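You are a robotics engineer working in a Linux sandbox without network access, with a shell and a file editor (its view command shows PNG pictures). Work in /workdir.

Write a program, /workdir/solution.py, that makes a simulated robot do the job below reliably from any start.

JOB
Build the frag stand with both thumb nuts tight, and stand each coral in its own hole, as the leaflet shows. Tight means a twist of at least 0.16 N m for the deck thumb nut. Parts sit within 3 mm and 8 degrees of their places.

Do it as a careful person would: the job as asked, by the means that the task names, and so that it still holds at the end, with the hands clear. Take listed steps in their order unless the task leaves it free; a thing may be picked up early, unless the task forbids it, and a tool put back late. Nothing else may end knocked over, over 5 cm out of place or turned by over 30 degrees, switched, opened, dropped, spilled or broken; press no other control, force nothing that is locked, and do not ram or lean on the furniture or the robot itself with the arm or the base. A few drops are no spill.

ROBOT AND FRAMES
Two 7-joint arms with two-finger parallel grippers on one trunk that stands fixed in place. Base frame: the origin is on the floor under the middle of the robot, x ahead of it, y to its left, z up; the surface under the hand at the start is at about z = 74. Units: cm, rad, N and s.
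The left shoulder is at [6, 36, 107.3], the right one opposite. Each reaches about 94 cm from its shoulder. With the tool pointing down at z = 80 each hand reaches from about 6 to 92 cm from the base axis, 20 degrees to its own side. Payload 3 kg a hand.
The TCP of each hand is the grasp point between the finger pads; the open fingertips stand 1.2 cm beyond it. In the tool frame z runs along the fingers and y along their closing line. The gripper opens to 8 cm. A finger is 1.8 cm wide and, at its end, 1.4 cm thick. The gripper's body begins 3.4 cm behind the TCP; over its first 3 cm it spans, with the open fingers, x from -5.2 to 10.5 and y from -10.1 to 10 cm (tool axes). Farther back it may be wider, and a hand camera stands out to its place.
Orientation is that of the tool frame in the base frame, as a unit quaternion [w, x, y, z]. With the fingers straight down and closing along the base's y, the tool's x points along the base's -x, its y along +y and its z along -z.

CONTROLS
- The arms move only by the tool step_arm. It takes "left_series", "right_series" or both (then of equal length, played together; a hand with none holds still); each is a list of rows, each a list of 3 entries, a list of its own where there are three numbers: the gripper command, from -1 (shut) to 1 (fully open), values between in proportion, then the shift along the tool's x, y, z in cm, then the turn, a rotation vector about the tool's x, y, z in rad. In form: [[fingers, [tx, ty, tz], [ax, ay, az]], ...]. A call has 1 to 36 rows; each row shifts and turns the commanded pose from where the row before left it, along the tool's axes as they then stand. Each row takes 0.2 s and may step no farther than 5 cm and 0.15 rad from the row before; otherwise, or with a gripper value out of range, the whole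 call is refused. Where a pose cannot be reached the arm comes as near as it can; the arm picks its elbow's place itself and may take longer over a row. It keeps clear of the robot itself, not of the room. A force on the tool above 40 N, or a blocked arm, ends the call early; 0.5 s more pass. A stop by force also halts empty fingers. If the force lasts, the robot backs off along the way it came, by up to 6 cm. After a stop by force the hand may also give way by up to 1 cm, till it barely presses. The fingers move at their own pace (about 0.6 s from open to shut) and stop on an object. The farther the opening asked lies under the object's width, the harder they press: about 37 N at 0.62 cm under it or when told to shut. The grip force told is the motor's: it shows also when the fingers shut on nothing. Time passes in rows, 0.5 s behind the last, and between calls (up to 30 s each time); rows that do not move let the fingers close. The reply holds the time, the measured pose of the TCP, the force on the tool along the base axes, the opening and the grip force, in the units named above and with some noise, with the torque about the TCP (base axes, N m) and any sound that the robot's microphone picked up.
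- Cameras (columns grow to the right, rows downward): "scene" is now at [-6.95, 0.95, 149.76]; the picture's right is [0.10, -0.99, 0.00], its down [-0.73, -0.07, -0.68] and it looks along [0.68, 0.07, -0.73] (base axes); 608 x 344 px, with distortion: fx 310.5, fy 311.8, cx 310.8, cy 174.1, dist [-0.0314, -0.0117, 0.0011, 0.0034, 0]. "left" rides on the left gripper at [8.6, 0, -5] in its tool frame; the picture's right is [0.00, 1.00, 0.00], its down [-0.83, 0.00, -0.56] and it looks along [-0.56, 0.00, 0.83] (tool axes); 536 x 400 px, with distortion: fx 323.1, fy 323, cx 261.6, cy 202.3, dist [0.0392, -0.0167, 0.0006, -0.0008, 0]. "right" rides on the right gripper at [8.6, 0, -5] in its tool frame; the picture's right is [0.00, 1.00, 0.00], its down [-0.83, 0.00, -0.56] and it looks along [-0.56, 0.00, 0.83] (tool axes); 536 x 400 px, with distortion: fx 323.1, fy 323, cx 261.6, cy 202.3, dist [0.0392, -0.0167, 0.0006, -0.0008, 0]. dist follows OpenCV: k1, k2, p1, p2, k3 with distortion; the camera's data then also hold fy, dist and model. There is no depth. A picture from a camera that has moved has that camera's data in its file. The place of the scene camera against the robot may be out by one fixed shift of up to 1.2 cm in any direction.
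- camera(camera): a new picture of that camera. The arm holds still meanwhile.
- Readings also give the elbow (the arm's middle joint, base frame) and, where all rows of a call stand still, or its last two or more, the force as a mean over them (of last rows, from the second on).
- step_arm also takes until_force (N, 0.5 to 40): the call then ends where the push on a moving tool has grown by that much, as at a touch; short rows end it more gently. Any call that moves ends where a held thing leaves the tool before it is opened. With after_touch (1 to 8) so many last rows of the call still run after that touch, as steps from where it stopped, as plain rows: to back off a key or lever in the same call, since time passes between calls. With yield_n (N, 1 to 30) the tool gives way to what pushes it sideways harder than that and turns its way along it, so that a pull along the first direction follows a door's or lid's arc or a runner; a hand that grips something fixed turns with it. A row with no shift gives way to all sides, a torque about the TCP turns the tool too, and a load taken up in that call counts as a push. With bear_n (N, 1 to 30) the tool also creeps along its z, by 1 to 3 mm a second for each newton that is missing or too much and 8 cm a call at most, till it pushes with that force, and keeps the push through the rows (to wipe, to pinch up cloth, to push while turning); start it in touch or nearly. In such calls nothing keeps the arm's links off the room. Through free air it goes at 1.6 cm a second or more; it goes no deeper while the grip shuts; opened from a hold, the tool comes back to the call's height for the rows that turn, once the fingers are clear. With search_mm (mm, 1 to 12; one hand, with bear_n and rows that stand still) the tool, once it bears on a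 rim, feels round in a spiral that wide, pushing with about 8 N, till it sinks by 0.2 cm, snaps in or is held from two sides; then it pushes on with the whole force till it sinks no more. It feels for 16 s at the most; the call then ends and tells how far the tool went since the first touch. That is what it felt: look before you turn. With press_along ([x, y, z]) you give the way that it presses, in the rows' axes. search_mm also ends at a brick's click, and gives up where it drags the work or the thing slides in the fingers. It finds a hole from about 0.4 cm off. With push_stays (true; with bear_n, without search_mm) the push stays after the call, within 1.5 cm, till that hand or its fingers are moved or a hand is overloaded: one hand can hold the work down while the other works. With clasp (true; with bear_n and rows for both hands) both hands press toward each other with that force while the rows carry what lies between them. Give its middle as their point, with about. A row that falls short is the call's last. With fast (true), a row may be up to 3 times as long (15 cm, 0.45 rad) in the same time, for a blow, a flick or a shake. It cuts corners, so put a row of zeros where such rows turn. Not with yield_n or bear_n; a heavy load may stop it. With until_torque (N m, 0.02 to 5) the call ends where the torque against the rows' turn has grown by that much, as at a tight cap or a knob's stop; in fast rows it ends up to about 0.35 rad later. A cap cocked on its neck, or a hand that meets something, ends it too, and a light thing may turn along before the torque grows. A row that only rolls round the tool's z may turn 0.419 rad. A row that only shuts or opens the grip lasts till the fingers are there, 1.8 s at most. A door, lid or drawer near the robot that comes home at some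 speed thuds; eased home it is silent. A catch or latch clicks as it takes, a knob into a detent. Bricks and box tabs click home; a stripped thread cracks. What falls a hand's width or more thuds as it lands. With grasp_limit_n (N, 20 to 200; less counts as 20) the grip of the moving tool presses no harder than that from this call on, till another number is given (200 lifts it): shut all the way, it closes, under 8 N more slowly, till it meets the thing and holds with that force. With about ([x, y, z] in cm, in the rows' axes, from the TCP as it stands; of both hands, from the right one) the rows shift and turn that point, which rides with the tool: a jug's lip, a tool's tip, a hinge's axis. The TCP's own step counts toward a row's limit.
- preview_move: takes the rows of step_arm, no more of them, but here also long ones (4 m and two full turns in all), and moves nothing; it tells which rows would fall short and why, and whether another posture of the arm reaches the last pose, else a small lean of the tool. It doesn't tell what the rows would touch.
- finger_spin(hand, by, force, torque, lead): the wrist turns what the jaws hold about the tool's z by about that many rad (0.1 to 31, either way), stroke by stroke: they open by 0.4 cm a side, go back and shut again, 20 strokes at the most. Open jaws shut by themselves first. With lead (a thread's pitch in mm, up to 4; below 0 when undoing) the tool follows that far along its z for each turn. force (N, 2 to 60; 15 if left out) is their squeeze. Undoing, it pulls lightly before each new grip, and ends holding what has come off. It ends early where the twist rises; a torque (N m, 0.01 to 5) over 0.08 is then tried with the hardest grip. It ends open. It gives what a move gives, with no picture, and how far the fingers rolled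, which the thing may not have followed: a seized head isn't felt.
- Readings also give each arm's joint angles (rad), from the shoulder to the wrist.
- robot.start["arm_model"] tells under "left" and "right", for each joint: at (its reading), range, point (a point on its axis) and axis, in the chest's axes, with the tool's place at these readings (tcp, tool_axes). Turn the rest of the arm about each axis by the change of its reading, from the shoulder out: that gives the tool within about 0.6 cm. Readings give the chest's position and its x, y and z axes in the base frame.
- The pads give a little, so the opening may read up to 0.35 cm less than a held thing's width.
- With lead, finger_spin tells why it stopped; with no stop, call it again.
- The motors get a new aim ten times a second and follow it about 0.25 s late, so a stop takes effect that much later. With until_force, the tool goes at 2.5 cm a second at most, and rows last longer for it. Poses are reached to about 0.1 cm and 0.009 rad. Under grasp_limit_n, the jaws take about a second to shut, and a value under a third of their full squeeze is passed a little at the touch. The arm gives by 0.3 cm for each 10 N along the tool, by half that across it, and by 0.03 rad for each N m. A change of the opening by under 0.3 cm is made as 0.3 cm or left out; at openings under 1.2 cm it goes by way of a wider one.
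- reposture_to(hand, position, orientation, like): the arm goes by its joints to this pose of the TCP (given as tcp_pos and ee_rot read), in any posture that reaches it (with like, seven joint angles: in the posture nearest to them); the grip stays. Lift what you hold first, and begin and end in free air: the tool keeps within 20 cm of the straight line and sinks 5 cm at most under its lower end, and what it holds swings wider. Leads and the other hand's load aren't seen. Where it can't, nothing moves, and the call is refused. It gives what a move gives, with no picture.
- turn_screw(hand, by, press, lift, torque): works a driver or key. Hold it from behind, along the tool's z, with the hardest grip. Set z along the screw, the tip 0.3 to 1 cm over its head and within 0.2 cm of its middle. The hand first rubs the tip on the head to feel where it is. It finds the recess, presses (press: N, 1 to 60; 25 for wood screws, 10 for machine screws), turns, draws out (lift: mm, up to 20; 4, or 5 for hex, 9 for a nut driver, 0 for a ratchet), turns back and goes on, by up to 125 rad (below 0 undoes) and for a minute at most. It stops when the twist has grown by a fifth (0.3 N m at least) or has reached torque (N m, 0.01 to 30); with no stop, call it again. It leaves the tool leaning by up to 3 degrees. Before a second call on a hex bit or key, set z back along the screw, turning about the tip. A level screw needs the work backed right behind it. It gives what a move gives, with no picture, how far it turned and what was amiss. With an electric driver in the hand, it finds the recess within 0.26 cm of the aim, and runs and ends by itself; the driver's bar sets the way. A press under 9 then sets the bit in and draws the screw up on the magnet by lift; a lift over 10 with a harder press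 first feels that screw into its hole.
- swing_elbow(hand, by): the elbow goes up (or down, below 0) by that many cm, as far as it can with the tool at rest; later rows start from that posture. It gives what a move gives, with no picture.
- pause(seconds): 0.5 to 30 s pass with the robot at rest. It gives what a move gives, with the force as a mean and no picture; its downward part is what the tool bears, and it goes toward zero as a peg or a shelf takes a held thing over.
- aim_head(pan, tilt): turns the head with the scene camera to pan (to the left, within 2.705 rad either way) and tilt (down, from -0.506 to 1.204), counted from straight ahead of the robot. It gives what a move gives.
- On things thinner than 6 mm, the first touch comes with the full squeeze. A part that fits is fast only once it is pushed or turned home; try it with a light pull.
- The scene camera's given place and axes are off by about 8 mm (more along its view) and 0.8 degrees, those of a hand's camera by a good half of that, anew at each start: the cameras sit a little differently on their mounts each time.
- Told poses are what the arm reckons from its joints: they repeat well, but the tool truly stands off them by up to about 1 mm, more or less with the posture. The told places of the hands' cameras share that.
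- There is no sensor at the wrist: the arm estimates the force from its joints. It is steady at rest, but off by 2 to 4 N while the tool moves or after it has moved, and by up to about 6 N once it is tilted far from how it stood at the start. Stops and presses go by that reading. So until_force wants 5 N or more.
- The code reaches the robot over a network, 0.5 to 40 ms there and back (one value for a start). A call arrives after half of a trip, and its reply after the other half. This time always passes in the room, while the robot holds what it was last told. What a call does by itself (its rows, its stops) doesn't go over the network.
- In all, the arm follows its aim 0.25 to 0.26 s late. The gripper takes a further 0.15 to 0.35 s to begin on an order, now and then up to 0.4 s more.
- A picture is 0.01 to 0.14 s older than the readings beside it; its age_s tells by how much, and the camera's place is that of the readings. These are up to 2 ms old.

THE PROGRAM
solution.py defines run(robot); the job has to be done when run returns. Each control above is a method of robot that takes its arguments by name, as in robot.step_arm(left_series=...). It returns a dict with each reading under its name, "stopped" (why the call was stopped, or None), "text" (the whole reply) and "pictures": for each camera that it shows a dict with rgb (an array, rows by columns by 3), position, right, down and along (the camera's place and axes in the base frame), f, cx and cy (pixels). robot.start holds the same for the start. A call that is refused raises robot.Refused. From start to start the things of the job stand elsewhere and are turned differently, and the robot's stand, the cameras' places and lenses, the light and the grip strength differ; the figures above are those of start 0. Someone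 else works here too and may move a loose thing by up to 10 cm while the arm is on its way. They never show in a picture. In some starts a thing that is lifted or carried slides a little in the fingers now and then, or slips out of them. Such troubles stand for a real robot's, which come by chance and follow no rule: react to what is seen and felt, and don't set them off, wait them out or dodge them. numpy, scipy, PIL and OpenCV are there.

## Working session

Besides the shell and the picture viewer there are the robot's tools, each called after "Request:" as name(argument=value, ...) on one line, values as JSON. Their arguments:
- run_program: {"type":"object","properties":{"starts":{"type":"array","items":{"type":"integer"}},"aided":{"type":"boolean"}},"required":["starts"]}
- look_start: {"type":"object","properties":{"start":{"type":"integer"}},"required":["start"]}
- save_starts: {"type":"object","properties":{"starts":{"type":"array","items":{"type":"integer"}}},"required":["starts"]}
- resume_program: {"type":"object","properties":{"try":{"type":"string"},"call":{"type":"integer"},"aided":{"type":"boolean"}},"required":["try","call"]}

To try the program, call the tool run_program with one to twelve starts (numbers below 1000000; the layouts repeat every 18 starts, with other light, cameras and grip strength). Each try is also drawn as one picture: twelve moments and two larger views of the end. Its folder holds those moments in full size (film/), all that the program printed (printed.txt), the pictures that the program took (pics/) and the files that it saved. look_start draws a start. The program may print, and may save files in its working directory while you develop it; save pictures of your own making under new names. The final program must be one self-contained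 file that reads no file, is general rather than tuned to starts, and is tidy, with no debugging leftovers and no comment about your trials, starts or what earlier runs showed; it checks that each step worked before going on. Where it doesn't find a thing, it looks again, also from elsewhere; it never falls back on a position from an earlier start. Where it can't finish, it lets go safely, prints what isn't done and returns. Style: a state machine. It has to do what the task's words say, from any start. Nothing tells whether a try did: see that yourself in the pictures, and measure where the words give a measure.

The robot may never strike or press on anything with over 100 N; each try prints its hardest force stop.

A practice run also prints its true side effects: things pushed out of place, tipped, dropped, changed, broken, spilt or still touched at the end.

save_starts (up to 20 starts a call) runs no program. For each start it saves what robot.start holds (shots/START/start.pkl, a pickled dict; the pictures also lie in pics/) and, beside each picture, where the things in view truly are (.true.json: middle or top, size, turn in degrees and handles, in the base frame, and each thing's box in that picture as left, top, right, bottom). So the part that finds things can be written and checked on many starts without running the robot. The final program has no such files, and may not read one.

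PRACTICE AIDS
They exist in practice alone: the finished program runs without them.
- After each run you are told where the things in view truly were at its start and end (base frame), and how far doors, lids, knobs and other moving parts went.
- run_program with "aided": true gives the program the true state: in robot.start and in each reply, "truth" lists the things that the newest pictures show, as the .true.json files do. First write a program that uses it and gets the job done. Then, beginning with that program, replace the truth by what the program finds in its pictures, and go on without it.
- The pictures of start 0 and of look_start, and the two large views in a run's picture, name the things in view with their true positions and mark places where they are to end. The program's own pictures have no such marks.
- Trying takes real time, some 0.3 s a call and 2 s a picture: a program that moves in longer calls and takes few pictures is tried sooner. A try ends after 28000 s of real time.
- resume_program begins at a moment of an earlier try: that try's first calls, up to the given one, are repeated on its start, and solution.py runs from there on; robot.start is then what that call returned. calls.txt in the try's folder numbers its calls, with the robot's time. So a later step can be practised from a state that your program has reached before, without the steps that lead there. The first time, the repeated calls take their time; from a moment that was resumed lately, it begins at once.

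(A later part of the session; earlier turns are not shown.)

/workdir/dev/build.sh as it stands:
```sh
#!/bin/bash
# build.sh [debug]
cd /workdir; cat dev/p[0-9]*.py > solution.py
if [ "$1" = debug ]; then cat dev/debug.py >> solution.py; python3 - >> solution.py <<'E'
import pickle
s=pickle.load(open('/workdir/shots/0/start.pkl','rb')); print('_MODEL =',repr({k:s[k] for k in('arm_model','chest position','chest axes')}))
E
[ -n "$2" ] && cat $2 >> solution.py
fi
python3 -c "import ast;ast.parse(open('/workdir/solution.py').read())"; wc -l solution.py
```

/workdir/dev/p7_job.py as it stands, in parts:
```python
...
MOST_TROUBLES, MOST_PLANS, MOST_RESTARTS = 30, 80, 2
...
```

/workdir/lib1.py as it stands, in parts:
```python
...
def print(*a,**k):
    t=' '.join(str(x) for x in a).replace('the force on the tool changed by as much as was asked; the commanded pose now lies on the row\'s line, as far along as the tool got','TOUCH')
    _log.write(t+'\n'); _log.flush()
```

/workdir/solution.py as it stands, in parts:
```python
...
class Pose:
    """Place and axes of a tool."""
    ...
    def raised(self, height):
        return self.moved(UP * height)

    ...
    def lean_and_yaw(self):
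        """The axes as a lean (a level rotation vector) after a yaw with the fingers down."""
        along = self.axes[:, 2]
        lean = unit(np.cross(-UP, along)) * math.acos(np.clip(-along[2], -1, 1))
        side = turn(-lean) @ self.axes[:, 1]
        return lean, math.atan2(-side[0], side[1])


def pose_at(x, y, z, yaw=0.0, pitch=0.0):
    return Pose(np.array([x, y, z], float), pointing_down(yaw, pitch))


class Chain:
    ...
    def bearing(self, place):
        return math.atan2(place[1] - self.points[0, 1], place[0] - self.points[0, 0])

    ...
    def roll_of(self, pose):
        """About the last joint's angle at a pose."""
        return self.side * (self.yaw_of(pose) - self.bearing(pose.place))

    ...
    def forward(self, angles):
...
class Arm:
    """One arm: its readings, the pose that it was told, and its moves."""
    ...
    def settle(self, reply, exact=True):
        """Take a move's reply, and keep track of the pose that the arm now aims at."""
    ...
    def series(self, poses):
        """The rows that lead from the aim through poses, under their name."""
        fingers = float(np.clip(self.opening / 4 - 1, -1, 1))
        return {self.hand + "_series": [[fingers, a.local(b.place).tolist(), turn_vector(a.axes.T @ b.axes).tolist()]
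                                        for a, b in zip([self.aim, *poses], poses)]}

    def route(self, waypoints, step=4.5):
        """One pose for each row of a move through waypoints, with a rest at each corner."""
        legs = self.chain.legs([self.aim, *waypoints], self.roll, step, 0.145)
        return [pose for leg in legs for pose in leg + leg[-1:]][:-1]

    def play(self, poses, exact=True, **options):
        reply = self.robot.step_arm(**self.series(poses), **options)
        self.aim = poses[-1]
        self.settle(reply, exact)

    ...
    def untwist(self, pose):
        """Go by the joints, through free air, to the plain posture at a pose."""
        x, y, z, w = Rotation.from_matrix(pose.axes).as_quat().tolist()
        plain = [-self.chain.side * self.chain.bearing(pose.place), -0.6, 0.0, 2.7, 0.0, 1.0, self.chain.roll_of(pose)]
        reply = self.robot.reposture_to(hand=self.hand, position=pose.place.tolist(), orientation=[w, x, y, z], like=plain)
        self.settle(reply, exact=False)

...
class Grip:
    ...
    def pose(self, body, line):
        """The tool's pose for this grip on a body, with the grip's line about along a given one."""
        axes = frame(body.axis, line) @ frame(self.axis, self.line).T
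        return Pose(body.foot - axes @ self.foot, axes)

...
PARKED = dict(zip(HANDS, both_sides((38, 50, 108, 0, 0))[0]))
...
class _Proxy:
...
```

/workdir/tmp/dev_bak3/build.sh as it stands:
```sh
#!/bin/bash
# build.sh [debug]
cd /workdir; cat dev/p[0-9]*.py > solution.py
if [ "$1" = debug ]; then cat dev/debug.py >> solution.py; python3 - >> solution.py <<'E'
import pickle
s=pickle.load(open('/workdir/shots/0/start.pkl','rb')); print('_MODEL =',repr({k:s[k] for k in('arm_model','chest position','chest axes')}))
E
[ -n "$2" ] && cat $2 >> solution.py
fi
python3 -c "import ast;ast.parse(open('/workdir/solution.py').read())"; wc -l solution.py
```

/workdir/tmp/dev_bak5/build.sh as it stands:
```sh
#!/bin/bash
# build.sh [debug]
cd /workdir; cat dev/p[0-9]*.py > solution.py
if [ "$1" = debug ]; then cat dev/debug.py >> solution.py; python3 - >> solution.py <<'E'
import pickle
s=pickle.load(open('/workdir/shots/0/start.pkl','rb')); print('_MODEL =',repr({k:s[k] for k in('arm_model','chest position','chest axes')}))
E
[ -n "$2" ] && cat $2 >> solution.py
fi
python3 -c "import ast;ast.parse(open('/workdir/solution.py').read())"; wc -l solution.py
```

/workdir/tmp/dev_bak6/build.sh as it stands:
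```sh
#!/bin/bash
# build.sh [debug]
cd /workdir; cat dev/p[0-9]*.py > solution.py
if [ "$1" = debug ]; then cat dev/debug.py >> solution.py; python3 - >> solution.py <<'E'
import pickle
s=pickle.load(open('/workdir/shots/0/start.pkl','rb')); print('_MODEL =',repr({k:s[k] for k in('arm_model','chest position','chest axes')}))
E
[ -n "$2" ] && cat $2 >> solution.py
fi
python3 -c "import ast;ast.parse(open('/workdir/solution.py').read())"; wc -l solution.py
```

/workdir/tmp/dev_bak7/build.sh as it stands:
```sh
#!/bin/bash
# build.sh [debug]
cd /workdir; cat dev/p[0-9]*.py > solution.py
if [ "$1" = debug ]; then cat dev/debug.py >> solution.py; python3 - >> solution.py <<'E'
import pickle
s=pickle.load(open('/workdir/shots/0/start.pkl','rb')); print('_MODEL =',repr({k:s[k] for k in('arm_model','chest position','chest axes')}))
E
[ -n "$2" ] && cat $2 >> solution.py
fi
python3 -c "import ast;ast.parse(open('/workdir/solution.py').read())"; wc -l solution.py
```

Request:
run_program(starts=[225,227,229,235], aided=true)

```text
start 225: the program ran to its end; ended at 1700 s after 1239 calls; force stops 0; side effects: none; picture: runs/063_start225/film.png
truly, at the start (base frame, cm): frag stand base middle [61.5, 11.7, 78.3], turned -85.0 degrees; upper deck middle [49.6, 10.6, 76.2], turned -84.0 degrees; deck spacer middle [78.4, 6.2, 76.0], turned -155.0 degrees; deck spacer middle [44.5, 7.2, 76.0], turned -5.0 degrees; purple branch coral middle [47.3, -19.1, 77.3], turned 20.0 degrees; green branch coral middle [73.1, 7.6, 77.3], turned -69.0 degrees; pink branch coral middle [76.3, 27.5, 77.3], turned 46.0 degrees; blue branch coral middle [74.6, -4.5, 77.3], turned -15.0 degrees; yellow branch coral middle [70.6, -25.0, 77.3], turned 72.0 degrees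; red dome coral middle [48.7, 38.7, 76.2], turned -105.0 degrees; green polyp coral middle [54.5, -14.4, 76.1], turned -121.0 degrees; teal dome coral middle [79.6, 16.3, 76.2], turned 77.0 degrees; orange polyp coral middle [49.3, 47.0, 76.1], turned 25.0 degrees; yellow dome coral middle [92.0, -15.3, 76.2], turned -57.0 degrees; purple polyp coral middle [57.4, 52.5, 76.1], turned 83.0 degrees; deck thumb nut middle [42.5, 29.2, 74.8], turned 110.0 degrees
truly, at the end (base frame, cm): frag stand base middle [61.3, 11.2, 78.3], turned -85.0 degrees; upper deck middle [64.6, 11.5, 81.4], turned -85.0 degrees; deck spacer middle [65.6, -1.9, 79.0], turned -165.0 degrees; deck spacer middle [63.4, 24.9, 79.0], turned 15.0 degrees; purple branch coral middle [63.7, 20.6, 83.5], turned 80.0 degrees; green branch coral middle [64.0, 16.0, 83.5], turned -149.0 degrees; pink branch coral middle [64.5, 11.6, 83.5], turned 6.0 degrees; blue branch coral middle [65.0, 6.9, 83.5], turned -25.0 degrees; yellow branch coral middle [65.3, 2.4, 83.5], turned 133.0 degrees; red dome coral middle [56.5, 22.9, 77.6], turned -94.0 degrees; green polyp coral middle [56.9, 18.1, 77.5], turned -115.0 degrees; teal dome coral middle [57.3, 13.4, 77.6], turned 78.0 degrees; orange polyp coral middle [57.8, 8.6, 77.5], turned -55.0 degrees; yellow dome coral middle [58.1, 3.7, 77.6], turned -149.0 degrees; purple polyp coral middle [58.5, -1.1, 77.5], turned 132.0 degrees; deck thumb nut middle [63.4, 25.0, 82.6], turned 121.0 degrees
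The stand is built and every coral stands in its hole.

start 227: the program ran to its end; ended at 1759 s after 1278 calls; force stops 0; side effects: none; picture: runs/063_start227/film.png
truly, at the start (base frame, cm): frag stand base middle [56.8, -11.8, 78.3], turned -94.0 degrees; upper deck middle [42.7, -18.5, 76.2], turned -91.0 degrees; deck spacer middle [43.9, 14.6, 76.0], turned -41.0 degrees; deck spacer middle [64.5, -53.2, 76.0], turned -178.0 degrees; purple branch coral middle [40.8, -37.4, 77.3], turned -100.0 degrees; green branch coral middle [74.8, -19.3, 77.3], turned 78.0 degrees; pink branch coral middle [74.9, -9.8, 77.3], turned 6.0 degrees; blue branch coral middle [73.5, -40.3, 77.3], turned -85.0 degrees; yellow branch coral middle [44.7, -50.0, 77.3], turned -83.0 degrees; red dome coral middle [73.3, 6.0, 76.2], turned 121.0 degrees; green polyp coral middle [67.2, -25.5, 76.1], turned 75.0 degrees; teal dome coral middle [69.9, -14.5, 76.2], turned -87.0 degrees; orange polyp coral middle [47.4, 25.6, 76.1], turned -149.0 degrees; yellow dome coral middle [71.9, -53.7, 76.2], turned 21.0 degrees; purple polyp coral middle [46.9, 3.1, 76.1], turned -94.0 degrees; deck thumb nut middle [76.4, 23.3, 74.8], turned 161.0 degrees
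truly, at the end (base frame, cm): frag stand base middle [56.6, -12.0, 78.3], turned -95.0 degrees; upper deck middle [59.9, -12.3, 81.4], turned -95.0 degrees; deck spacer middle [61.0, 1.1, 79.0], turned -51.0 degrees; deck spacer middle [58.6, -25.8, 79.0], turned -150.0 degrees; purple branch coral middle [60.6, -3.0, 83.5], turned -29.0 degrees; green branch coral middle [60.2, -7.7, 83.5], turned 133.0 degrees; pink branch coral middle [59.8, -12.3, 83.5], turned 34.0 degrees; blue branch coral middle [59.5, -17.0, 83.5], turned -55.0 degrees; yellow branch coral middle [59.1, -21.5, 83.5], turned -34.0 degrees; red dome coral middle [53.9, 0.3, 77.6], turned -115.0 degrees; green polyp coral middle [53.5, -4.5, 77.5], turned -34.0 degrees; teal dome coral middle [53.1, -9.3, 77.6], turned 119.0 degrees; orange polyp coral middle [52.6, -14.2, 77.5], turned 74.0 degrees; yellow dome coral middle [52.2, -19.0, 77.6], turned 14.0 degrees; purple polyp coral middle [51.9, -23.7, 77.5], turned -74.0 degrees; deck thumb nut middle [61.0, 1.1, 82.6], turned 119.0 degrees
lift: the right arm did not get there: stopped in row 2 (right hand): the held thing left the tool; the commanded pose is now the measured one
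lean: the right arm did not get there: stopped in row 1 (right hand): the held thing left the tool; the commanded pose is now the measured one
The stand is built and every coral stands in its hole.

start 229: the program ran to its end; ended at 2161 s after 1332 calls; force stops 0; side effects: none; picture: runs/063_start229/film.png
truly, at the start (base frame, cm): frag stand base middle [63.4, -2.4, 78.3], turned 94.0 degrees; upper deck middle [51.2, 0.4, 76.2], turned -83.0 degrees; deck spacer middle [71.2, 18.1, 76.0], turned 26.0 degrees; deck spacer middle [45.0, -0.4, 76.0], turned -102.0 degrees; purple branch coral middle [77.2, -15.6, 77.3], turned -17.0 degrees; green branch coral middle [52.3, -18.3, 77.3], turned -98.0 degrees; pink branch coral middle [51.9, 39.1, 77.3], turned -76.0 degrees; blue branch coral middle [80.3, -8.7, 77.3], turned 60.0 degrees; yellow branch coral middle [80.4, -35.4, 77.3], turned -19.0 degrees; red dome coral middle [64.4, 39.7, 76.2], turned 116.0 degrees; green polyp coral middle [77.0, 0.1, 76.1], turned 124.0 degrees; teal dome coral middle [48.2, 32.8, 76.2], turned -169.0 degrees; orange polyp coral middle [81.2, 39.0, 76.1], turned 104.0 degrees; yellow dome coral middle [51.2, -34.1, 76.2], turned -46.0 degrees; purple polyp coral middle [46.9, 26.0, 76.1], turned -177.0 degrees; deck thumb nut middle [77.6, 19.2, 74.8], turned 91.0 degrees
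truly, at the end (base frame, cm): frag stand base middle [63.1, -2.1, 78.3], turned 94.0 degrees; upper deck middle [59.9, -2.3, 81.4], turned -86.0 degrees; deck spacer middle [59.0, 11.3, 79.0], turned 7.0 degrees; deck spacer middle [60.8, -15.7, 79.0], turned -142.0 degrees; purple branch coral middle [60.6, -11.4, 83.5], turned 4.0 degrees; green branch coral middle [60.3, -6.9, 83.5], turned -67.0 degrees; pink branch coral middle [60.0, -2.3, 83.5], turned -115.0 degrees; blue branch coral middle [59.7, 2.3, 83.5], turned 32.0 degrees; yellow branch coral middle [59.2, 6.8, 83.5], turned 141.0 degrees; red dome coral middle [67.7, -13.8, 77.6], turned 175.0 degrees; green polyp coral middle [67.4, -9.1, 77.5], turned -169.0 degrees; teal dome coral middle [67.0, -4.2, 77.6], turned 67.0 degrees; orange polyp coral middle [66.7, 0.6, 77.5], turned 112.0 degrees; yellow dome coral middle [53.6, -24.2, 75.5], turned -159.0 degrees; purple polyp coral middle [46.9, 26.0, 76.1], turned -177.0 degrees; deck thumb nut middle [58.9, 11.2, 82.6], turned 48.0 degrees
carry: the right arm did not get there: stopped in row 4 (right hand): the held thing left the tool; the commanded pose is now the measured one
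lift: the left arm did not get there: stopped in row 2 (left hand): the held thing left the tool; the commanded pose is now the measured one
carry: it found no way there; nothing moved
shed: it found no way there; nothing moved
shed: it found no way there; nothing moved
shed: it found no way there; nothing moved
shed: it found no way there; nothing moved
shed: it found no way there; nothing moved
shed: it found no way there; nothing moved
shed: it found no way there; nothing moved
shed: it found no way there; nothing moved
shed: it found no way there; nothing moved
shed: it found no way there; nothing moved
shed: it found no way there; nothing moved
shed: it found no way there; nothing moved
shed: it found no way there; nothing moved
shed: it found no way there; nothing moved
shed: it found no way there; nothing moved
shed: it found no way there; nothing moved
shed: it found no way there; nothing moved
shed: it found no way there; nothing moved
shed: it found no way there; nothing moved
shed: it found no way there; nothing moved
shed: it found no way there; nothing moved
shed: it found no way there; nothing moved
shed: it found no way there; nothing moved
shed: it found no way there; nothing moved
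shed: it found no way there; nothing moved
shed: it found no way there; nothing moved
shed: it found no way there; nothing moved
Not done: yellow dome coral, purple polyp coral.

start 235: the program ran to its end; ended at 1865 s after 1309 calls; force stops 0; side effects: none; picture: runs/063_start235/film.png
truly, at the start (base frame, cm): frag stand base middle [55.3, -9.8, 78.3], turned -74.0 degrees; upper deck middle [41.1, -12.1, 76.2], turned -80.0 degrees; deck spacer middle [70.9, 3.3, 76.0], turned 119.0 degrees; deck spacer middle [48.1, -38.3, 76.0], turned -4.0 degrees; purple branch coral middle [44.1, -45.9, 77.3], turned -97.0 degrees; green branch coral middle [71.8, -33.6, 77.3], turned -129.0 degrees; pink branch coral middle [41.6, 13.0, 77.3], turned -8.0 degrees; blue branch coral middle [51.3, -46.0, 77.3], turned 84.0 degrees; yellow branch coral middle [42.2, -36.4, 77.3], turned -83.0 degrees; red dome coral middle [39.0, 7.4, 76.2], turned 31.0 degrees; green polyp coral middle [69.8, -23.1, 76.1], turned 97.0 degrees; teal dome coral middle [39.5, 24.4, 76.2], turned 23.0 degrees; orange polyp coral middle [68.7, 10.3, 76.1], turned 81.0 degrees; yellow dome coral middle [57.0, -45.2, 76.2], turned 72.0 degrees; purple polyp coral middle [50.8, 34.2, 76.1], turned 163.0 degrees; deck thumb nut middle [62.4, 9.7, 74.8], turned 1.0 degrees
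truly, at the end (base frame, cm): frag stand base middle [54.6, -9.6, 78.3], turned -76.0 degrees; upper deck middle [57.8, -8.7, 81.4], turned -77.0 degrees; deck spacer middle [54.7, 4.2, 79.0], turned 117.0 degrees; deck spacer middle [60.9, -22.0, 79.0], turned -6.0 degrees; purple branch coral middle [55.6, 0.2, 83.5], turned -77.0 degrees; green branch coral middle [56.7, -4.4, 83.5], turned -179.0 degrees; pink branch coral middle [57.8, -8.7, 83.5], turned -18.0 degrees; blue branch coral middle [58.9, -13.2, 83.5], turned 54.0 degrees; yellow branch coral middle [60.0, -17.8, 83.5], turned -73.0 degrees; red dome coral middle [48.1, 1.2, 77.6], turned 45.0 degrees; green polyp coral middle [49.2, -3.4, 77.5], turned 78.0 degrees; teal dome coral middle [50.3, -8.1, 77.6], turned 119.0 degrees; orange polyp coral middle [51.5, -12.7, 77.5], turned 153.0 degrees; yellow dome coral middle [52.7, -17.5, 77.6], turned 129.0 degrees; purple polyp coral middle [53.8, -22.2, 77.5], turned 119.0 degrees; deck thumb nut middle [54.6, 4.3, 82.6], turned 33.0 degrees
The stand is built and every coral stands in its hole.
```

```bash
cd /workdir; for s in 225 227 229 235; do echo "--- $s"; sed -n '/## LEAN/,$p' runs/063_start$s/log.txt | grep "plan \|##\|TROUBLE" | sed 's/open [0-9.]* //; s/ coral//; s/, array.*//' | cut -c8-125; done
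```

```text
--- 225
c422 ## LEAN red dome
c458    plan red dome left lean 110 cost 0.3 at [75.69 40.73 76.56] tilt 116 MEET
c502    plan red dome right lean 0 cost 0.5 at [ 67.35 -17.35  74.8 ] tilt 0 home
c526    plan green polyp right lean 0 cost 2.3 at [ 54.56 -14.4   74.  ] tilt 0 home
c542 ## LEAN green polyp
c577    plan green polyp right lean -110 cost 0.3 at [ 48.77 -17.14  75.73] tilt 96 MEET
c624    plan green polyp left lean 0 cost 2.4 at [56.3  34.84 74.8 ] tilt 0 home
c647    plan teal dome left lean -10 cost 3.3 at [79.66 16.24 74.  ] tilt 0 home
c660 ## LEAN teal dome
c696    plan teal dome right lean -60 cost 0.7 at [ 56.88 -16.12  74.44] tilt 60 SHIFT
c716 ## SPUN teal dome
c750    plan teal dome left lean -10 cost 1.2 at [ 53.99 -12.02  74.42] tilt 60 ('RACK'
c780    plan teal dome left lean -20 cost 2.9 at [56.34 34.82 74.8 ] tilt 0 home
c803    plan orange polyp left lean 0 cost 2.4 at [49.29 46.89 74.  ] tilt 0 home
c815 ## LEAN orange polyp
c850    plan orange polyp right lean -110 cost 0.3 at [ 48.73 -17.44  75.72] tilt 96 MEET
c894    plan orange polyp right lean 0 cost 2.6 at [ 60.89 -11.88  74.8 ] tilt 0 home
c923    plan yellow dome right lean 44 cost 7.1 at [ 92.13 -15.25  74.  ] tilt 0 home
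c939 ## LEAN yellow dome
c976    plan yellow dome right lean 60 cost 0.7 at [ 49.66 -12.    74.43] tilt 60 SHIFT
c996 ## SPUN yellow dome
c1029    plan yellow dome left lean -20 cost 1.2 at [ 52.76 -10.39  74.4 ] tilt 59 ('RACK'
c1059    plan yellow dome right lean -20 cost 3.0 at [ 61.51 -17.86  74.8 ] tilt 0 home
c1084    plan purple polyp left lean -10 cost 1.8 at [57.4  52.41 74.  ] tilt 0 home
c1099 ## LEAN purple polyp
c1135    plan purple polyp right lean 110 cost 0.3 at [ 54.01 -11.65  75.82] tilt 99 MEET
c1180    plan purple polyp right lean -20 cost 1.1 at [ 60.97 -11.86  74.8 ] tilt 0 home
--- 227
c402 ## LEAN red dome
c438    plan red dome right lean 110 cost 0.3 at [ 47.36 -34.34  76.47] tilt 116 MEET
c484    plan red dome left lean 0 cost 0.4 at [56.72 15.87 74.8 ] tilt 0 home
c508    plan green polyp right lean -10 cost 2.8 at [ 67.28 -25.51  74.  ] tilt 0 home
c522 ## LEAN green polyp
c559    plan green polyp left lean 110 cost 0.3 at [48.42 12.21 76.  ] tilt 101 MEET
c604    plan green polyp left lean -10 cost 2.4 at [56.87 16.24 74.8 ] tilt 0 home
c629    plan teal dome right lean -20 cost 3.8 at [ 69.98 -14.55  74.  ] tilt 0 home
c643 ## LEAN teal dome
c681    plan teal dome right lean -65 cost 0.8 at [ 44.4  -36.17  74.38] tilt 58 SHIFT
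c701 !! TROUBLE lift the right arm did not get there: stopped in row 2 (right hand): the held thing left the tool; the
c730    plan teal dome right lean -110 cost 0.3 at [ 43.93 -35.05  76.35] tilt 114 MEET
c774    plan teal dome left lean -20 cost 3.3 at [56.83 16.25 74.8 ] tilt 0 home
c801    plan orange polyp left lean -10 cost 2.3 at [47.45 25.66 74.  ] tilt 0 home
c813 ## LEAN orange polyp
c849    plan orange polyp left lean 110 cost 0.3 at [75.93  2.17 75.9 ] tilt 99 MEET
c898    plan orange polyp right lean -10 cost 2.5 at [ 59.54 -37.4   74.8 ] tilt 0 home
c921    plan yellow dome right lean -20 cost 3.0 at [ 72.04 -53.8   74.  ] tilt 0 home
c933 ## LEAN yellow dome
c965    plan yellow dome right lean 110 cost 0.3 at [ 68.43 -64.31  76.51] tilt 114 MEET
c1013    plan yellow dome left lean -20 cost 3.3 at [56.72 16.19 74.8 ] tilt 0 home
c1036    plan purple polyp right lean -20 cost 1.3 at [46.97  3.07 74.  ] tilt 0 home
c1050 ## LEAN purple polyp
c1087    plan purple polyp right lean 67 cost 0.6 at [ 44.57 -39.56  74.57] tilt 67 SHIFT
c1107 ## SPUN purple polyp
c1141    plan purple polyp left lean -78 cost 0.5 at [46.26 18.84 74.55] tilt 62 SHIFT
c1195    plan purple polyp right lean -10 cost 1.1 at [49.53 13.15 74.5 ] tilt 60 ('RACK'
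c1225    plan purple polyp right lean -20 cost 0.9 at [ 59.48 -37.41  74.8 ] tilt 0 home
--- 229
c457 ## LEAN red dome
c493    plan red dome right lean 110 cost 0.3 at [ 53.23 -20.05  76.41] tilt 115 MEET
c537    plan red dome left lean 0 cost 0.2 at [58.37 23.11 74.8 ] tilt 0 home
c561    plan green polyp left lean 0 cost 2.5 at [77.07  0.14 74.  ] tilt 0 home
c573 ## LEAN green polyp
c609    plan green polyp left lean 110 cost 0.3 at [55.95 34.36 76.14] tilt 106 MEET
c653    plan green polyp left lean -10 cost 2.8 at [58.29 23.11 74.8 ] tilt 0 home
c679    plan teal dome left lean -20 cost 2.9 at [48.25 32.75 74.  ] tilt 0 home
c691 ## LEAN teal dome
c727    plan teal dome left lean -20 cost 0.8 at [54.67 33.69 74.52] tilt 60 SHIFT
c747 ## SPUN teal dome
c783    plan teal dome right lean 110 cost 0.3 at [ 51.38 -13.67  76.29] tilt 111 MEET
c828    plan teal dome left lean -20 cost 3.0 at [58.4  23.13 74.8 ] tilt 0 home
c853    plan orange polyp left lean -10 cost 2.4 at [81.23 39.02 74.  ] tilt 0 home
c867 ## LEAN orange polyp
c903    plan orange polyp left lean -72 cost 0.6 at [77.75 28.27 75.88] tilt 99 SHIFT
c923 !! TROUBLE lift the left arm did not get there: stopped in row 2 (left hand): the held thing left the tool; the c
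c952    plan orange polyp left lean -110 cost 0.5 at [78.01 30.21 77.97] tilt 153 MEET
c999    plan orange polyp left lean -10 cost 2.8 at [58.32 23.18 74.8 ] tilt 0 home
c1027    plan yellow dome right lean -10 cost 3.0 at [ 51.26 -34.12  74.  ] tilt 0 home
c1041 ## LEAN yellow dome
c1078    plan yellow dome right lean 61 cost 0.8 at [ 51.27 -30.66  74.53] tilt 61 SHIFT
c1098 ## SPUN yellow dome
c1132    plan yellow dome right lean 32 cost 2.4 at [ 55.02 -22.96  74.43] tilt 60 ('RACK'
c1157 !! TROUBLE carry it found no way there; nothing moved score 0.96 share 0.55 hshare 0.69
c1163 !! TROUBLE shed it found no way there; nothing moved score 0.96 share 0.55 hshare 0.69
c1169 !! TROUBLE shed it found no way there; nothing moved score 0.96 share 0.55 hshare 0.69
c1175 !! TROUBLE shed it found no way there; nothing moved score 0.96 share 0.55 hshare 0.69
c1181 !! TROUBLE shed it found no way there; nothing moved score 0.96 share 0.55 hshare 0.69
c1187 !! TROUBLE shed it found no way there; nothing moved score 0.96 share 0.55 hshare 0.69
c1193 !! TROUBLE shed it found no way there; nothing moved score 0.96 share 0.55 hshare 0.69
c1199 !! TROUBLE shed it found no way there; nothing moved score 0.96 share 0.55 hshare 0.69
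c1205 !! TROUBLE shed it found no way there; nothing moved score 0.96 share 0.55 hshare 0.69
c1211 !! TROUBLE shed it found no way there; nothing moved score 0.96 share 0.55 hshare 0.69
c1217 !! TROUBLE shed it found no way there; nothing moved score 0.96 share 0.55 hshare 0.69
c1223 !! TROUBLE shed it found no way there; nothing moved score 0.96 share 0.55 hshare 0.69
c1229 !! TROUBLE shed it found no way there; nothing moved score 0.96 share 0.55 hshare 0.69
c1235 !! TROUBLE shed it found no way there; nothing moved score 0.96 share 0.55 hshare 0.69
c1241 !! TROUBLE shed it found no way there; nothing moved score 0.96 share 0.55 hshare 0.69
c1247 !! TROUBLE shed it found no way there; nothing moved score 0.96 share 0.55 hshare 0.69
c1253 !! TROUBLE shed it found no way there; nothing moved score 0.96 share 0.55 hshare 0.69
c1259 !! TROUBLE shed it found no way there; nothing moved score 0.96 share 0.55 hshare 0.69
c1265 !! TROUBLE shed it found no way there; nothing moved score 0.96 share 0.55 hshare 0.69
c1271 !! TROUBLE shed it found no way there; nothing moved score 0.96 share 0.55 hshare 0.69
c1277 !! TROUBLE shed it found no way there; nothing moved score 0.96 share 0.55 hshare 0.69
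c1283 !! TROUBLE shed it found no way there; nothing moved score 0.96 share 0.55 hshare 0.69
c1289 !! TROUBLE shed it found no way there; nothing moved score 0.96 share 0.55 hshare 0.69
c1295 !! TROUBLE shed it found no way there; nothing moved score 0.96 share 0.55 hshare 0.69
c1301 !! TROUBLE shed it found no way there; nothing moved score 0.96 share 0.55 hshare 0.69
c1307 !! TROUBLE shed it found no way there; nothing moved score 0.96 share 0.55 hshare 0.69
c1313 !! TROUBLE shed it found no way there; nothing moved score 0.96 share 0.55 hshare 0.69
c1319 !! TROUBLE shed it found no way there; nothing moved score 0.96 share 0.55 hshare 0.69
--- 235
c424 ## LEAN red dome
c461    plan red dome right lean 130 cost 0.5 at [ 72.45 -27.81  76.44] tilt 116 MEET
c508    plan red dome left lean 0 cost 0.1 at [54.95 15.79 74.8 ] tilt 0 home
c533    plan green polyp right lean 0 cost 2.8 at [ 69.86 -23.14  74.  ] tilt 0 home
c547 ## LEAN green polyp
c583    plan green polyp left lean 110 cost 0.4 at [43.9   9.76 75.77] tilt 96 MEET
c634    plan green polyp left lean -10 cost 2.7 at [54.93 15.79 74.8 ] tilt 0 home
c663    plan teal dome left lean -20 cost 3.3 at [39.51 24.36 74.  ] tilt 0 home
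c675 ## LEAN teal dome
c713    plan teal dome left lean 57 cost 0.7 at [39.41 13.95 74.36] tilt 57 SHIFT
c733 ## SPUN teal dome
c766    plan teal dome left lean -32 cost 2.8 at [66.19 20.26 74.51] tilt 60 ('RACK'
c796    plan teal dome left lean -20 cost 3.2 at [54.99 15.72 74.8 ] tilt 0 home
c821    plan orange polyp left lean -10 cost 2.4 at [68.71 10.07 74.  ] tilt 0 home
c833 ## LEAN orange polyp
c870    plan orange polyp left lean 90 cost 0.5 at [63.25  5.76 75.84] tilt 98 MEET
c918    plan orange polyp left lean -10 cost 2.7 at [54.9  15.74 74.8 ] tilt 0 home
c944    plan yellow dome right lean -20 cost 2.8 at [ 56.89 -45.25  74.  ] tilt 0 home
c959 ## LEAN yellow dome
c996    plan yellow dome right lean -58 cost 0.5 at [ 43.67 -39.35  74.35] tilt 58 SHIFT
c1016 ## SPUN yellow dome
c1049    plan yellow dome left lean 60 cost 0.8 at [68.43  3.12 74.5 ] tilt 60 SHIFT
c1103    plan yellow dome right lean -32 cost 2.3 at [ 44.26 -34.23  74.43] tilt 58 ('RACK'
c1133    plan yellow dome right lean -20 cost 2.6 at [ 59.8  -36.86  74.8 ] tilt 0 home
c1156    plan purple polyp right lean -20 cost 1.8 at [50.85 34.17 74.  ] tilt 0 home
c1169 ## LEAN purple polyp
c1204    plan purple polyp right lean 110 cost 0.3 at [ 43.96 -37.34  75.83] tilt 99 MEET
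c1249    plan purple polyp right lean -20 cost 1.7 at [54.93 15.79 74.8 ] tilt 0 home
```

```bash
cd /workdir; grep -n " c11[3-6][0-9] " runs/063_start229/log.txt | grep -v " pic " | cut -c6-330; sed -n 40,135p dev/p5_arm.py; sed -n 157,221p dev/p5_arm.py
```

```text
1604.8 c1130    . step l n11 p[51.99, 47.9, 107.98] f[-0.4, -0.6, 2.3] tz0.12 w7.97 q7 0.199 q3 0.0 r n11 p[50.0, -2.07, 105.93] f[1.0, 0.5, -0.2] tz0.06 w7.99 q7 0.59 q3 0.4   
1604.8 c1132    world Scenery(base=Plate(x=(63.1498014981005), y=(-2.04879015230197), yaw=(1.6363486688119115), top=77.0), deck=Plate(x=(59.856889190253426), y=(-2.264957987164666), yaw=(1.6363486688119115), top=81.8), racks=[Plate(x=(63.88156635924119), y=(26.574092840351895), yaw=0.08144546110337447, top=76.4), Plate(x=(6
1604.8 c1132    cpu 12
1604.8 c1132 == choose 
1604.8 c1132    plan yellow dome coral right lean 32 cost 2.4 open 4.45 at [ 55.02 -22.96  74.43] tilt 60 ('RACK', array([58.34, 23.11, 74.8 ]))
1604.8 c1132 == approach yellow dome coral
1619.9 c1134    . step l n6 p[37.99, 49.98, 107.99] f[2.0, -1.3, 0.9] tz0.14 w7.97 q7 -0.365 q3 -0.1   
1623.1 c1136    . step r n11 p[49.97, -21.02, 84.97] f[1.5, 0.0, -0.2] tz0.3 w4.4 q7 -2.211 q3 0.7   
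1624.3 c1139    . step r n3 p[56.7, -28.17, 84.89] f[1.4, 0.9, -0.3] tz0.12 w4.4 q7 -1.808 q3 0.6   
1625.5 c1142    . step r n2 p[53.39, -24.58, 82.94] f[1.8, -0.6, -0.3] tz0.22 w4.4 q7 -2.217 q3 0.7   
1625.5 c1144    sight ok score 0.95 err [ 0.06  0.18 -0.11] tilt 54/58 yaw -159.0
1625.5 c1144 == take yellow dome coral
1629.1 c1145    . step r n5 p[53.39, -24.31, 78.01] f[1.7, -0.5, -0.6] tz0.28 w4.4 q7 -2.459 q3 0.4 {'until_force': 10.0}  
1629.1 c1147    sight ok score 0.96 err [ 0.08  0.17 -0.11] tilt 56/58 yaw -159.0
1630.2 c1148    . step r n1 p[53.37, -24.27, 77.33] f[1.7, -0.4, -0.3] tz0.1 w4.4 q7 -2.484 q3 0.3   
1630.9 c1149    . step r n1 p[53.49, -24.32, 77.34] f[0.0, -0.2, -0.9] tz0.05 w4.4 q7 -2.477 q3 0.3   
1632.3 c1150    . step r n4 p[53.52, -24.31, 75.86] f[2.8, 0.3, 0.3] tz0.18 w4.4 q7 -2.538 q3 0.3 {'until_force': 8.0}  
1633.9 c1151    . step r n1 p[53.5, -24.34, 75.82] f[1.8, 0.8, -0.5] tz0.1 w2.86 q7 -2.538 q3 0.3   
1633.9 c1151 == lift yellow dome coral
1635.4 c1152    . step r n5 p[53.45, -24.32, 78.33] f[1.1, -0.7, -0.4] tz0.11 w2.86 q7 -2.443 q3 0.4 {'until_force': 12.0}  
1636.4 c1153    . step r n2 p[53.52, -24.39, 82.84] f[1.1, -0.1, -0.8] tz0.09 w2.86 q7 -2.407 q3 1.0   
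1636.4 c1153 == carry yellow dome coral
1636.4 c1154    PREVIEW right hand would fall short: row 12, 13, 14, 15, 16, 17, 18, 19, 20, 21, 22 (row 12: joint 6, 7 at its end (1 is at the shoulder); short by 2.7 cm and 0.122 rad; another posture of the arm reaches the last pose)
1636.4 c1155    PREVIEW right hand would fall short: row 4, 5, 6, 7, 8, 9 (row 4: joint 5, 6 at its end (1 is at the shoulder); short by 1.4 cm and 0.035 rad; another posture of the arm reaches the last pose)
1642.8 c1156    . step r n8 p[53.48, -24.35, 96.97] f[2.4, -0.9, -1.2] tz0.0 w2.86 q7 -3.213 q3 1.2 {'until_force': 12.0}  
1642.8 c1157 !! TROUBLE carry it found no way there; nothing moved score 0.96 share 0.55 hshare 0.69
1642.8 c1157 == recover yellow dome coral
1644.4 c1158    . paus {'seconds': 1.0}  
1645.1 c1159    . step r n1 p[53.47, -24.34, 96.95] f[2.3, -0.9, -1.2] tz0.02 w2.86 q7 -3.213 q3 1.2 {'until_force': 12.0}  
1645.1 c1159 == shed yellow dome coral
1645.1 c1160    PREVIEW right hand would fall short: row 3, 4, 5, 6, 7, 8, 9, 10, 11 (row 3: joint 6, 7 at its end (1 is at the shoulder); short by 0.5 cm and 0.052 rad; another posture of the arm reaches the last pose)
1645.1 c1161    PREVIEW right hand would fall short: row 1, 2, 3, 4, 5, 6, 7, 8 (row 1: joint 5, 6 at its end (1 is at the shoulder); short by 1.8 cm and 0.052 rad; another posture of the arm reaches the last pose)
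1659.6 c1162    . step r n1 p[53.47, -24.33, 96.95] f[2.3, -0.9, -1.0] tz0.01 w2.86 q7 -3.213 q3 1.2 {'until_force': 12.0}  
1659.6 c1163 !! TROUBLE shed it found no way there; nothing moved score 0.96 share 0.55 hshare 0.69
1659.6 c1163 == recover yellow dome coral
1661.2 c1164    . paus {'seconds': 1.0}  
1661.9 c1165    . step r n1 p[53.47, -24.33, 96.95] f[2.4, -1.0, -1.1] tz0.01 w2.86 q7 -3.213 q3 1.2 {'until_force': 12.0}  
1661.9 c1165 == shed yellow dome coral
1661.9 c1166    PREVIEW right hand would fall short: row 3, 4, 5, 6, 7, 8, 9, 10, 11 (row 3: joint 6, 7 at its end (1 is at the shoulder); short by 0.5 cm and 0.052 rad; another posture of the arm reaches the last pose)
1661.9 c1167    PREVIEW right hand would fall short: row 1, 2, 3, 4, 5, 6, 7, 8 (row 1: joint 5, 6 at its end (1 is at the shoulder); short by 1.9 cm and 0.052 rad; another posture of the arm reaches the last pose)
1676.0 c1168    . step r n1 p[53.47, -24.33, 97.06] f[2.2, -1.0, -0.6] tz0.04 w2.86 q7 -3.213 q3 1.2 {'until_force': 12.0}  
1676.0 c1169 !! TROUBLE shed it found no way there; nothing moved score 0.96 share 0.55 hshare 0.69
1676.0 c1169 == recover yellow dome coral
def pose_at(x, y, z, yaw=0.0, pitch=0.0):
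    return Pose(np.array([x, y, z], float), pointing_down(yaw, pitch))


class Chain:
    """An arm's kinematics."""

    def __init__(self, start, hand):
        model, chest = start["arm_model"][hand], np.array(start["chest axes"], float)
        self.side = 1 if hand == "left" else -1
        self.at = np.array(model["at"])
        self.low, self.high = np.array(model["range"]).T
        self.points = np.array(model["point"]) @ chest + start["chest position"]
        self.axes = np.array(model["axis"]) @ chest
        self.tcp = np.array(model["tcp"]) @ chest + start["chest position"]
        self.tool = Rotation.from_matrix((np.array(model["tool_axes"]) @ chest).T).as_matrix()

    def bearing(self, place):
        return math.atan2(place[1] - self.points[0, 1], place[0] - self.points[0, 0])

    def yaw_of(self, pose, roll=None):
        """A pose's yaw, counted round the way on which the last joint is nearest to `roll`."""
        roll = (self.low[6] + self.high[6]) / 2 if roll is None else roll
        near = self.bearing(pose.place) + self.side * roll
        return near + wrap(pose.lean_and_yaw()[1] - near)

    def roll_of(self, pose):
        """About the last joint's angle at a pose."""
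        return self.side * (self.yaw_of(pose) - self.bearing(pose.place))

    def roll_left(self, roll):
        """How far the last joint can still turn a nut down."""
        return roll - self.low[6] if self.side > 0 else self.high[6] - roll

    def forward(self, angles):
        count = len(angles)
        spin, shift = np.tile(np.eye(3), (count, 1, 1)), np.zeros((count, 3))
        points, axes = np.empty((count, 7, 3)), np.empty((count, 7, 3))
        for i in range(7):
            points[:, i], axes[:, i] = spin @ self.points[i] + shift, spin @ self.axes[i]
            spin = spin @ turn((angles[:, i] - self.at[i])[:, None] * self.axes[i])
            shift = points[:, i] - spin @ self.points[i]
        return spin @ self.tcp + shift, spin @ self.tool, points, axes

    def solve(self, poses):
        """For each pose: whether it is well in reach, and the places of the wrist and the elbow."""
        places, goals = np.array([p.place for p in poses]), np.array([p.axes for p in poses])
        angles = np.array([[-self.side * self.bearing(p.place), 0.5, 0.0, 1.7, 0.0, 1.0, self.roll_of(p)]
                           for p in poses])
        low, high = self.low + [0.12, 0.12, 0.12, 0.58, 0.12, 0.12, 0.3], self.high - [*[0.12] * 6, 0.3]
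        for _ in range(16):
            tcp, tool, points, axes = self.forward(angles)
            error = np.c_[(places - tcp) / 30, turn_vector(goals @ tool.transpose(0, 2, 1))]
            jacobian = np.concatenate([np.cross(axes, tcp[:, None] - points) / 30, axes], axis=2)
            gram = jacobian.transpose(0, 2, 1) @ jacobian + 1e-3 * np.eye(6)
            step = (jacobian @ np.linalg.solve(gram, error[..., None]))[..., 0]
            angles = np.clip(angles + np.clip(step, -0.4, 0.4), low, high)
        return np.linalg.norm(error, axis=1) < 0.004, points[:, 5], points[:, 3]

    def legs(self, stops, roll, step, angle):
        """The poses along each leg of a way, turning as the last joint allows; it begins at `roll`."""
        legs, yaw0 = [], self.yaw_of(stops[0], roll)
        for start, end in zip(stops, stops[1:]):
            lean0, lean1, yaw1 = start.lean_and_yaw()[0], end.lean_and_yaw()[0], self.yaw_of(end)
            if abs(wrap(yaw1 - yaw0)) + abs(self.bearing(end.place) - self.bearing(start.place)) < 0.25:
                yaw1 = yaw0 + wrap(yaw1 - yaw0)
            count = max(1, math.ceil(np.linalg.norm(end.place - start.place) / step),
                        math.ceil((np.linalg.norm(lean1 - lean0) + abs(yaw1 - yaw0)) / angle))
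            legs.append([Pose(start.place + t * (end.place - start.place),
                              turn(lean0 + t * (lean1 - lean0)) @ pointing_down(yaw0 + t * (yaw1 - yaw0)))
                         for t in np.arange(1, count + 1) / count])
            yaw0 = yaw1
        return legs


class Arm:
    """One arm: its readings, the pose that it was told, and its moves."""

    def __init__(self, robot, hand):
        self.robot, self.hand = robot, hand
        self.chain = Chain(robot.start, hand)
        self.mount = np.zeros(6)
        self.gain = np.full(3, 1 / 255, np.float32)
        self.read(robot.start)
        self.aim, self.opening = self.pose, self.width
        self.parked = False

    def read(self, reply):
        w, x, y, z = reply[self.hand + "_ee_rot"]
        self.pose = Pose(np.array(reply[self.hand + "_tcp_pos"], float), Rotation.from_quat([x, y, z, w]).as_matrix())
        self.width = reply[self.hand + "_width"]
        self.twist = reply[self.hand + "_ft_torque"][2]
        self.joints = reply[self.hand + "_joint angles"]
        self.roll = self.joints[6]
        self.stopped = reply["stopped"] or ""

    def play(self, poses, exact=True, **options):
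        reply = self.robot.step_arm(**self.series(poses), **options)
        self.aim = poses[-1]
        self.settle(reply, exact)

    def can_follow(self, waypoints):
        """Whether the arm, in its present posture, would get through waypoints."""
        poses = self.route(waypoints)
        poses = poses[::-math.ceil(len(poses) / MOST_ROWS)][::-1]
        return "every row is in reach" in self.robot.preview_move(**self.series(poses))["text"]

    @property
    def twisted(self):
        """How far the upper arm or the wrist is from its plain posture; over 1 is awkward."""
        return max(abs(self.joints[2]), abs(self.joints[4]) / 2.3)

    def untwist(self, pose):
        """Go by the joints, through free air, to the plain posture at a pose."""
        x, y, z, w = Rotation.from_matrix(pose.axes).as_quat().tolist()
        plain = [-self.chain.side * self.chain.bearing(pose.place), -0.6, 0.0, 2.7, 0.0, 1.0, self.chain.roll_of(pose)]
        reply = self.robot.reposture_to(hand=self.hand, position=pose.place.tolist(), orientation=[w, x, y, z], like=plain)
        self.settle(reply, exact=False)

    def move(self, *waypoints, step=4.5, opening=None):
        """Go through waypoints in free air."""
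        self.opening = self.opening if opening is None else opening
        poses = self.route(waypoints, step)
        for first in range(0, len(poses), MOST_ROWS):
            batch = poses[first:first + MOST_ROWS]
            self.play(batch)
            if self.stopped or np.linalg.norm(self.pose.place - batch[-1].place) > 0.8:
                raise Trouble(f"the {self.hand} arm did not get there: {self.stopped or 'out of reach'}")

    def trim(self, pose, within=0.08):
        """Work off what a move has left of its sideways error."""
        for _ in range(3):
            miss, slip = pose.place - self.pose.place, turn_vector(pose.axes @ self.pose.axes.T)
            if np.linalg.norm(miss[:2]) < within and abs(miss[2]) < 2 * within and np.linalg.norm(slip) < within / 8:
                return
            self.play([Pose(self.aim.place + 0.8 * miss, turn(0.7 * slip) @ self.aim.axes)])

    def feel(self, pose, force, step):
        """Go slowly towards a pose until the tool meets a force; tells whether it got there."""
        poses = self.route([pose], step)
        for first in range(0, len(poses), MOST_ROWS):
            self.play(poses[first:first + MOST_ROWS], until_force=force)
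            if self.stopped:
                return False
        return True

    def lower(self, depth, expected):
        """Go down by up to a depth until the tool bears; an unexpected stop has to come twice."""
        bottom = self.aim.raised(-depth)
        for _ in range(4):
            before = self.pose.place[2]
            if self.feel(bottom, 5.0, 0.22) or expected() or before - self.pose.place[2] < 0.15:
                return

    def rise(self, height):
        """Go straight up, gently at first."""
        top = self.aim.raised(height)
        if not self.feel(self.aim.raised(2.5), 12.0, 0.5):
            raise Trouble(f"the {self.hand} hand did not come up freely: {self.stopped}")
        self.move(top, step=2.5)
```

```bash
cd /workdir; cat > tmp/x_tw.py <<'E'

def run(robot):
    r = _Proxy(robot); arm = Arm(r, 'right'); _D['job'] = None
    print(arm.joints, arm.pose.place, arm.pose.lean_and_yaw(), arm.chain.low, arm.chain.high)
    P = PARKED['right']; yaw = arm.pose.lean_and_yaw()[1]
    up = pose_at(*arm.pose.place, yaw); up0 = pose_at(*arm.pose.place, 0.0)
    for n, w in dict(up=[up], up_park=[up, P], up0=[up0], up_up0=[up, up0], rise=[arm.pose.raised(10)]).items():
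        print(n, r.preview_move(**arm.series(arm.route(w)[:36]))['text'][:170])
    def rep(pose, like=True):
        x, y, z, w = Rotation.from_matrix(pose.axes).as_quat().tolist()
        plain = [-arm.chain.side * arm.chain.bearing(pose.place), -0.6, 0.0, 2.7, 0.0, 1.0, arm.chain.roll_of(pose)]
        arm.settle(r.reposture_to(hand='right', position=pose.place.tolist(), orientation=[w, x, y, z], **({'like': plain} if like else {})), exact=False)
    C = dict(A=(P, False), B=(arm.pose.raised(8), True), C=(up.raised(8), True), D=(Pose((P.place + up.place) / 2, P.axes), True), F=(up0.raised(8), True), G=(pose_at(*P.place, yaw), True))
    for k in ORDER:
        try: rep(*C[k]); print(k, 'ok', arm.joints, arm.stopped); break
        except robot.Refused as x: print(k, x)
    try: rep(P); print('park ok', arm.joints, arm.width, arm.stopped)
    except robot.Refused as x: print('park', x)
E
dev/build.sh debug tmp/x_tw.py; echo "ORDER='CFDGBA'" >> solution.py
```

```text
2651 solution.py
```

Request:
resume_program(try="063_start229", call=1156)

```text
start 229: the program ran to its end; ended at 1643 s after 12 calls; force stops 0; side effects: fg yellow dome is still touched; picture: runs/064_start229/film.png
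truly, at the start (base frame, cm): frag stand base middle [63.4, -2.4, 78.3], turned 94.0 degrees; upper deck middle [51.2, 0.4, 76.2], turned -83.0 degrees; deck spacer middle [71.2, 18.1, 76.0], turned 26.0 degrees; deck spacer middle [45.0, -0.4, 76.0], turned -102.0 degrees; purple branch coral middle [77.2, -15.6, 77.3], turned -17.0 degrees; green branch coral middle [52.3, -18.3, 77.3], turned -98.0 degrees; pink branch coral middle [51.9, 39.1, 77.3], turned -76.0 degrees; blue branch coral middle [80.3, -8.7, 77.3], turned 60.0 degrees; yellow branch coral middle [80.4, -35.4, 77.3], turned -19.0 degrees; red dome coral middle [64.4, 39.7, 76.2], turned 116.0 degrees; green polyp coral middle [77.0, 0.1, 76.1], turned 124.0 degrees; teal dome coral middle [48.2, 32.8, 76.2], turned -169.0 degrees; orange polyp coral middle [81.2, 39.0, 76.1], turned 104.0 degrees; yellow dome coral middle [51.2, -34.1, 76.2], turned -46.0 degrees; purple polyp coral middle [46.9, 26.0, 76.1], turned -177.0 degrees; deck thumb nut middle [77.6, 19.2, 74.8], turned 91.0 degrees
truly, at the end (base frame, cm): frag stand base middle [63.1, -2.1, 78.3], turned 94.0 degrees; upper deck middle [59.9, -2.3, 81.4], turned -86.0 degrees; deck spacer middle [59.0, 11.3, 79.0], turned 7.0 degrees; deck spacer middle [60.8, -15.7, 79.0], turned -142.0 degrees; purple branch coral middle [60.6, -11.4, 83.5], turned 4.0 degrees; green branch coral middle [60.3, -6.9, 83.5], turned -67.0 degrees; pink branch coral middle [60.0, -2.3, 83.5], turned -115.0 degrees; blue branch coral middle [59.7, 2.3, 83.5], turned 32.0 degrees; yellow branch coral middle [59.2, 6.8, 83.5], turned 141.0 degrees; red dome coral middle [67.7, -13.8, 77.6], turned 175.0 degrees; green polyp coral middle [67.4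, -9.1, 77.5], turned -169.0 degrees; teal dome coral middle [67.0, -4.2, 77.6], turned 67.0 degrees; orange polyp coral middle [66.7, 0.6, 77.5], turned 112.0 degrees; yellow dome coral middle [53.7, -24.2, 96.7], turned -159.0 degrees; purple polyp coral middle [46.9, 26.0, 76.1], turned -177.0 degrees; deck thumb nut middle [58.9, 11.2, 82.6], turned 48.0 degrees
[-0.86, 0.436, 1.239, 2.072, 2.642, -0.571, -3.213] [ 53.48 -24.35  96.99] (array([ 0.25, -0.33,  0.  ]), 0.7139536859343724) [-2.86 -1.73 -2.86  0.1  -2.86 -0.58 -3.65] [2.86 1.73 2.86 3.04 2.86 3.12 2.08]
up right hand would fall short: row 1, 2, 3 (row 1: joint 5, 6 at its end (1 is at the shoulder); short by 0.0 cm and 0.105 rad; another posture of the arm reaches the last 
up_park right hand would fall short: row 1, 2, 3, 10, 11, 12 (row 1: joint 5, 6 at its end (1 is at the shoulder); short by 0.0 cm and 0.105 rad; another posture of the arm reach
up0 right hand would fall short: row 2, 3, 4, 5, 6, 7, 8 (row 2: joint 5, 6 at its end (1 is at the shoulder); short by 0.1 cm and 0.087 rad; another posture of the arm reach
up_up0 right hand would fall short: row 1, 2, 3 (row 1: joint 5, 6 at its end (1 is at the shoulder); short by 0.0 cm and 0.105 rad; another posture of the arm reaches the last 
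rise right hand would fall short: row 1, 2, 3 (row 1: joint 5, 6 at its end (1 is at the shoulder); short by 1.8 cm and 0.0 rad; another posture of the arm reaches the last po
C it found no way there; nothing moved
F it found no way there; nothing moved
D it found no way there; nothing moved
G it found no way there; nothing moved
B it found no way there; nothing moved
A it found no way there; nothing moved
park it found no way there; nothing moved
```

```bash
cd /workdir; ls runs | tail -3; grep -c "MOST_RESTARTS\|setting_up" dev/p6_plan.py dev/p7_job.py; cat > tmp/x_tw.py <<'E'

def run(robot):
    r = _Proxy(robot); arm = Arm(r, 'right'); _D['job'] = None; arm.opening = 0.0
    P = PARKED['right']
    def by_joints(change):
        tcp, tool = arm.chain.forward(np.array([arm.joints, np.add(arm.joints, change)]))[:2]
        goal = Pose(arm.pose.place + tcp[1] - tcp[0], tool[1] @ tool[0].T @ arm.pose.axes)
        arm.play(arm.route([goal]), exact=False)
    M = dict(E=lambda: arm.settle(r.swing_elbow(hand='right', by=15), exact=False), R=lambda: by_joints([0,0,0,0,0,0,1.2]), S=lambda: by_joints([0,0,0,0,0,.25,0]))
    for k in ORDER:
        try: M[k](); print(k, arm.joints, arm.pose.place, arm.stopped)
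        except robot.Refused as x: print(k, x)
        try: arm.untwist(P); print('park ok', arm.joints, arm.width, arm.stopped); break
        except robot.Refused as x: print('park', x)
E
dev/build.sh debug tmp/x_tw.py; echo "ORDER='ERS'" >> solution.py
```

```text
063_start229
063_start235
064_start229
dev/p6_plan.py:3
dev/p7_job.py:2
2647 solution.py
```

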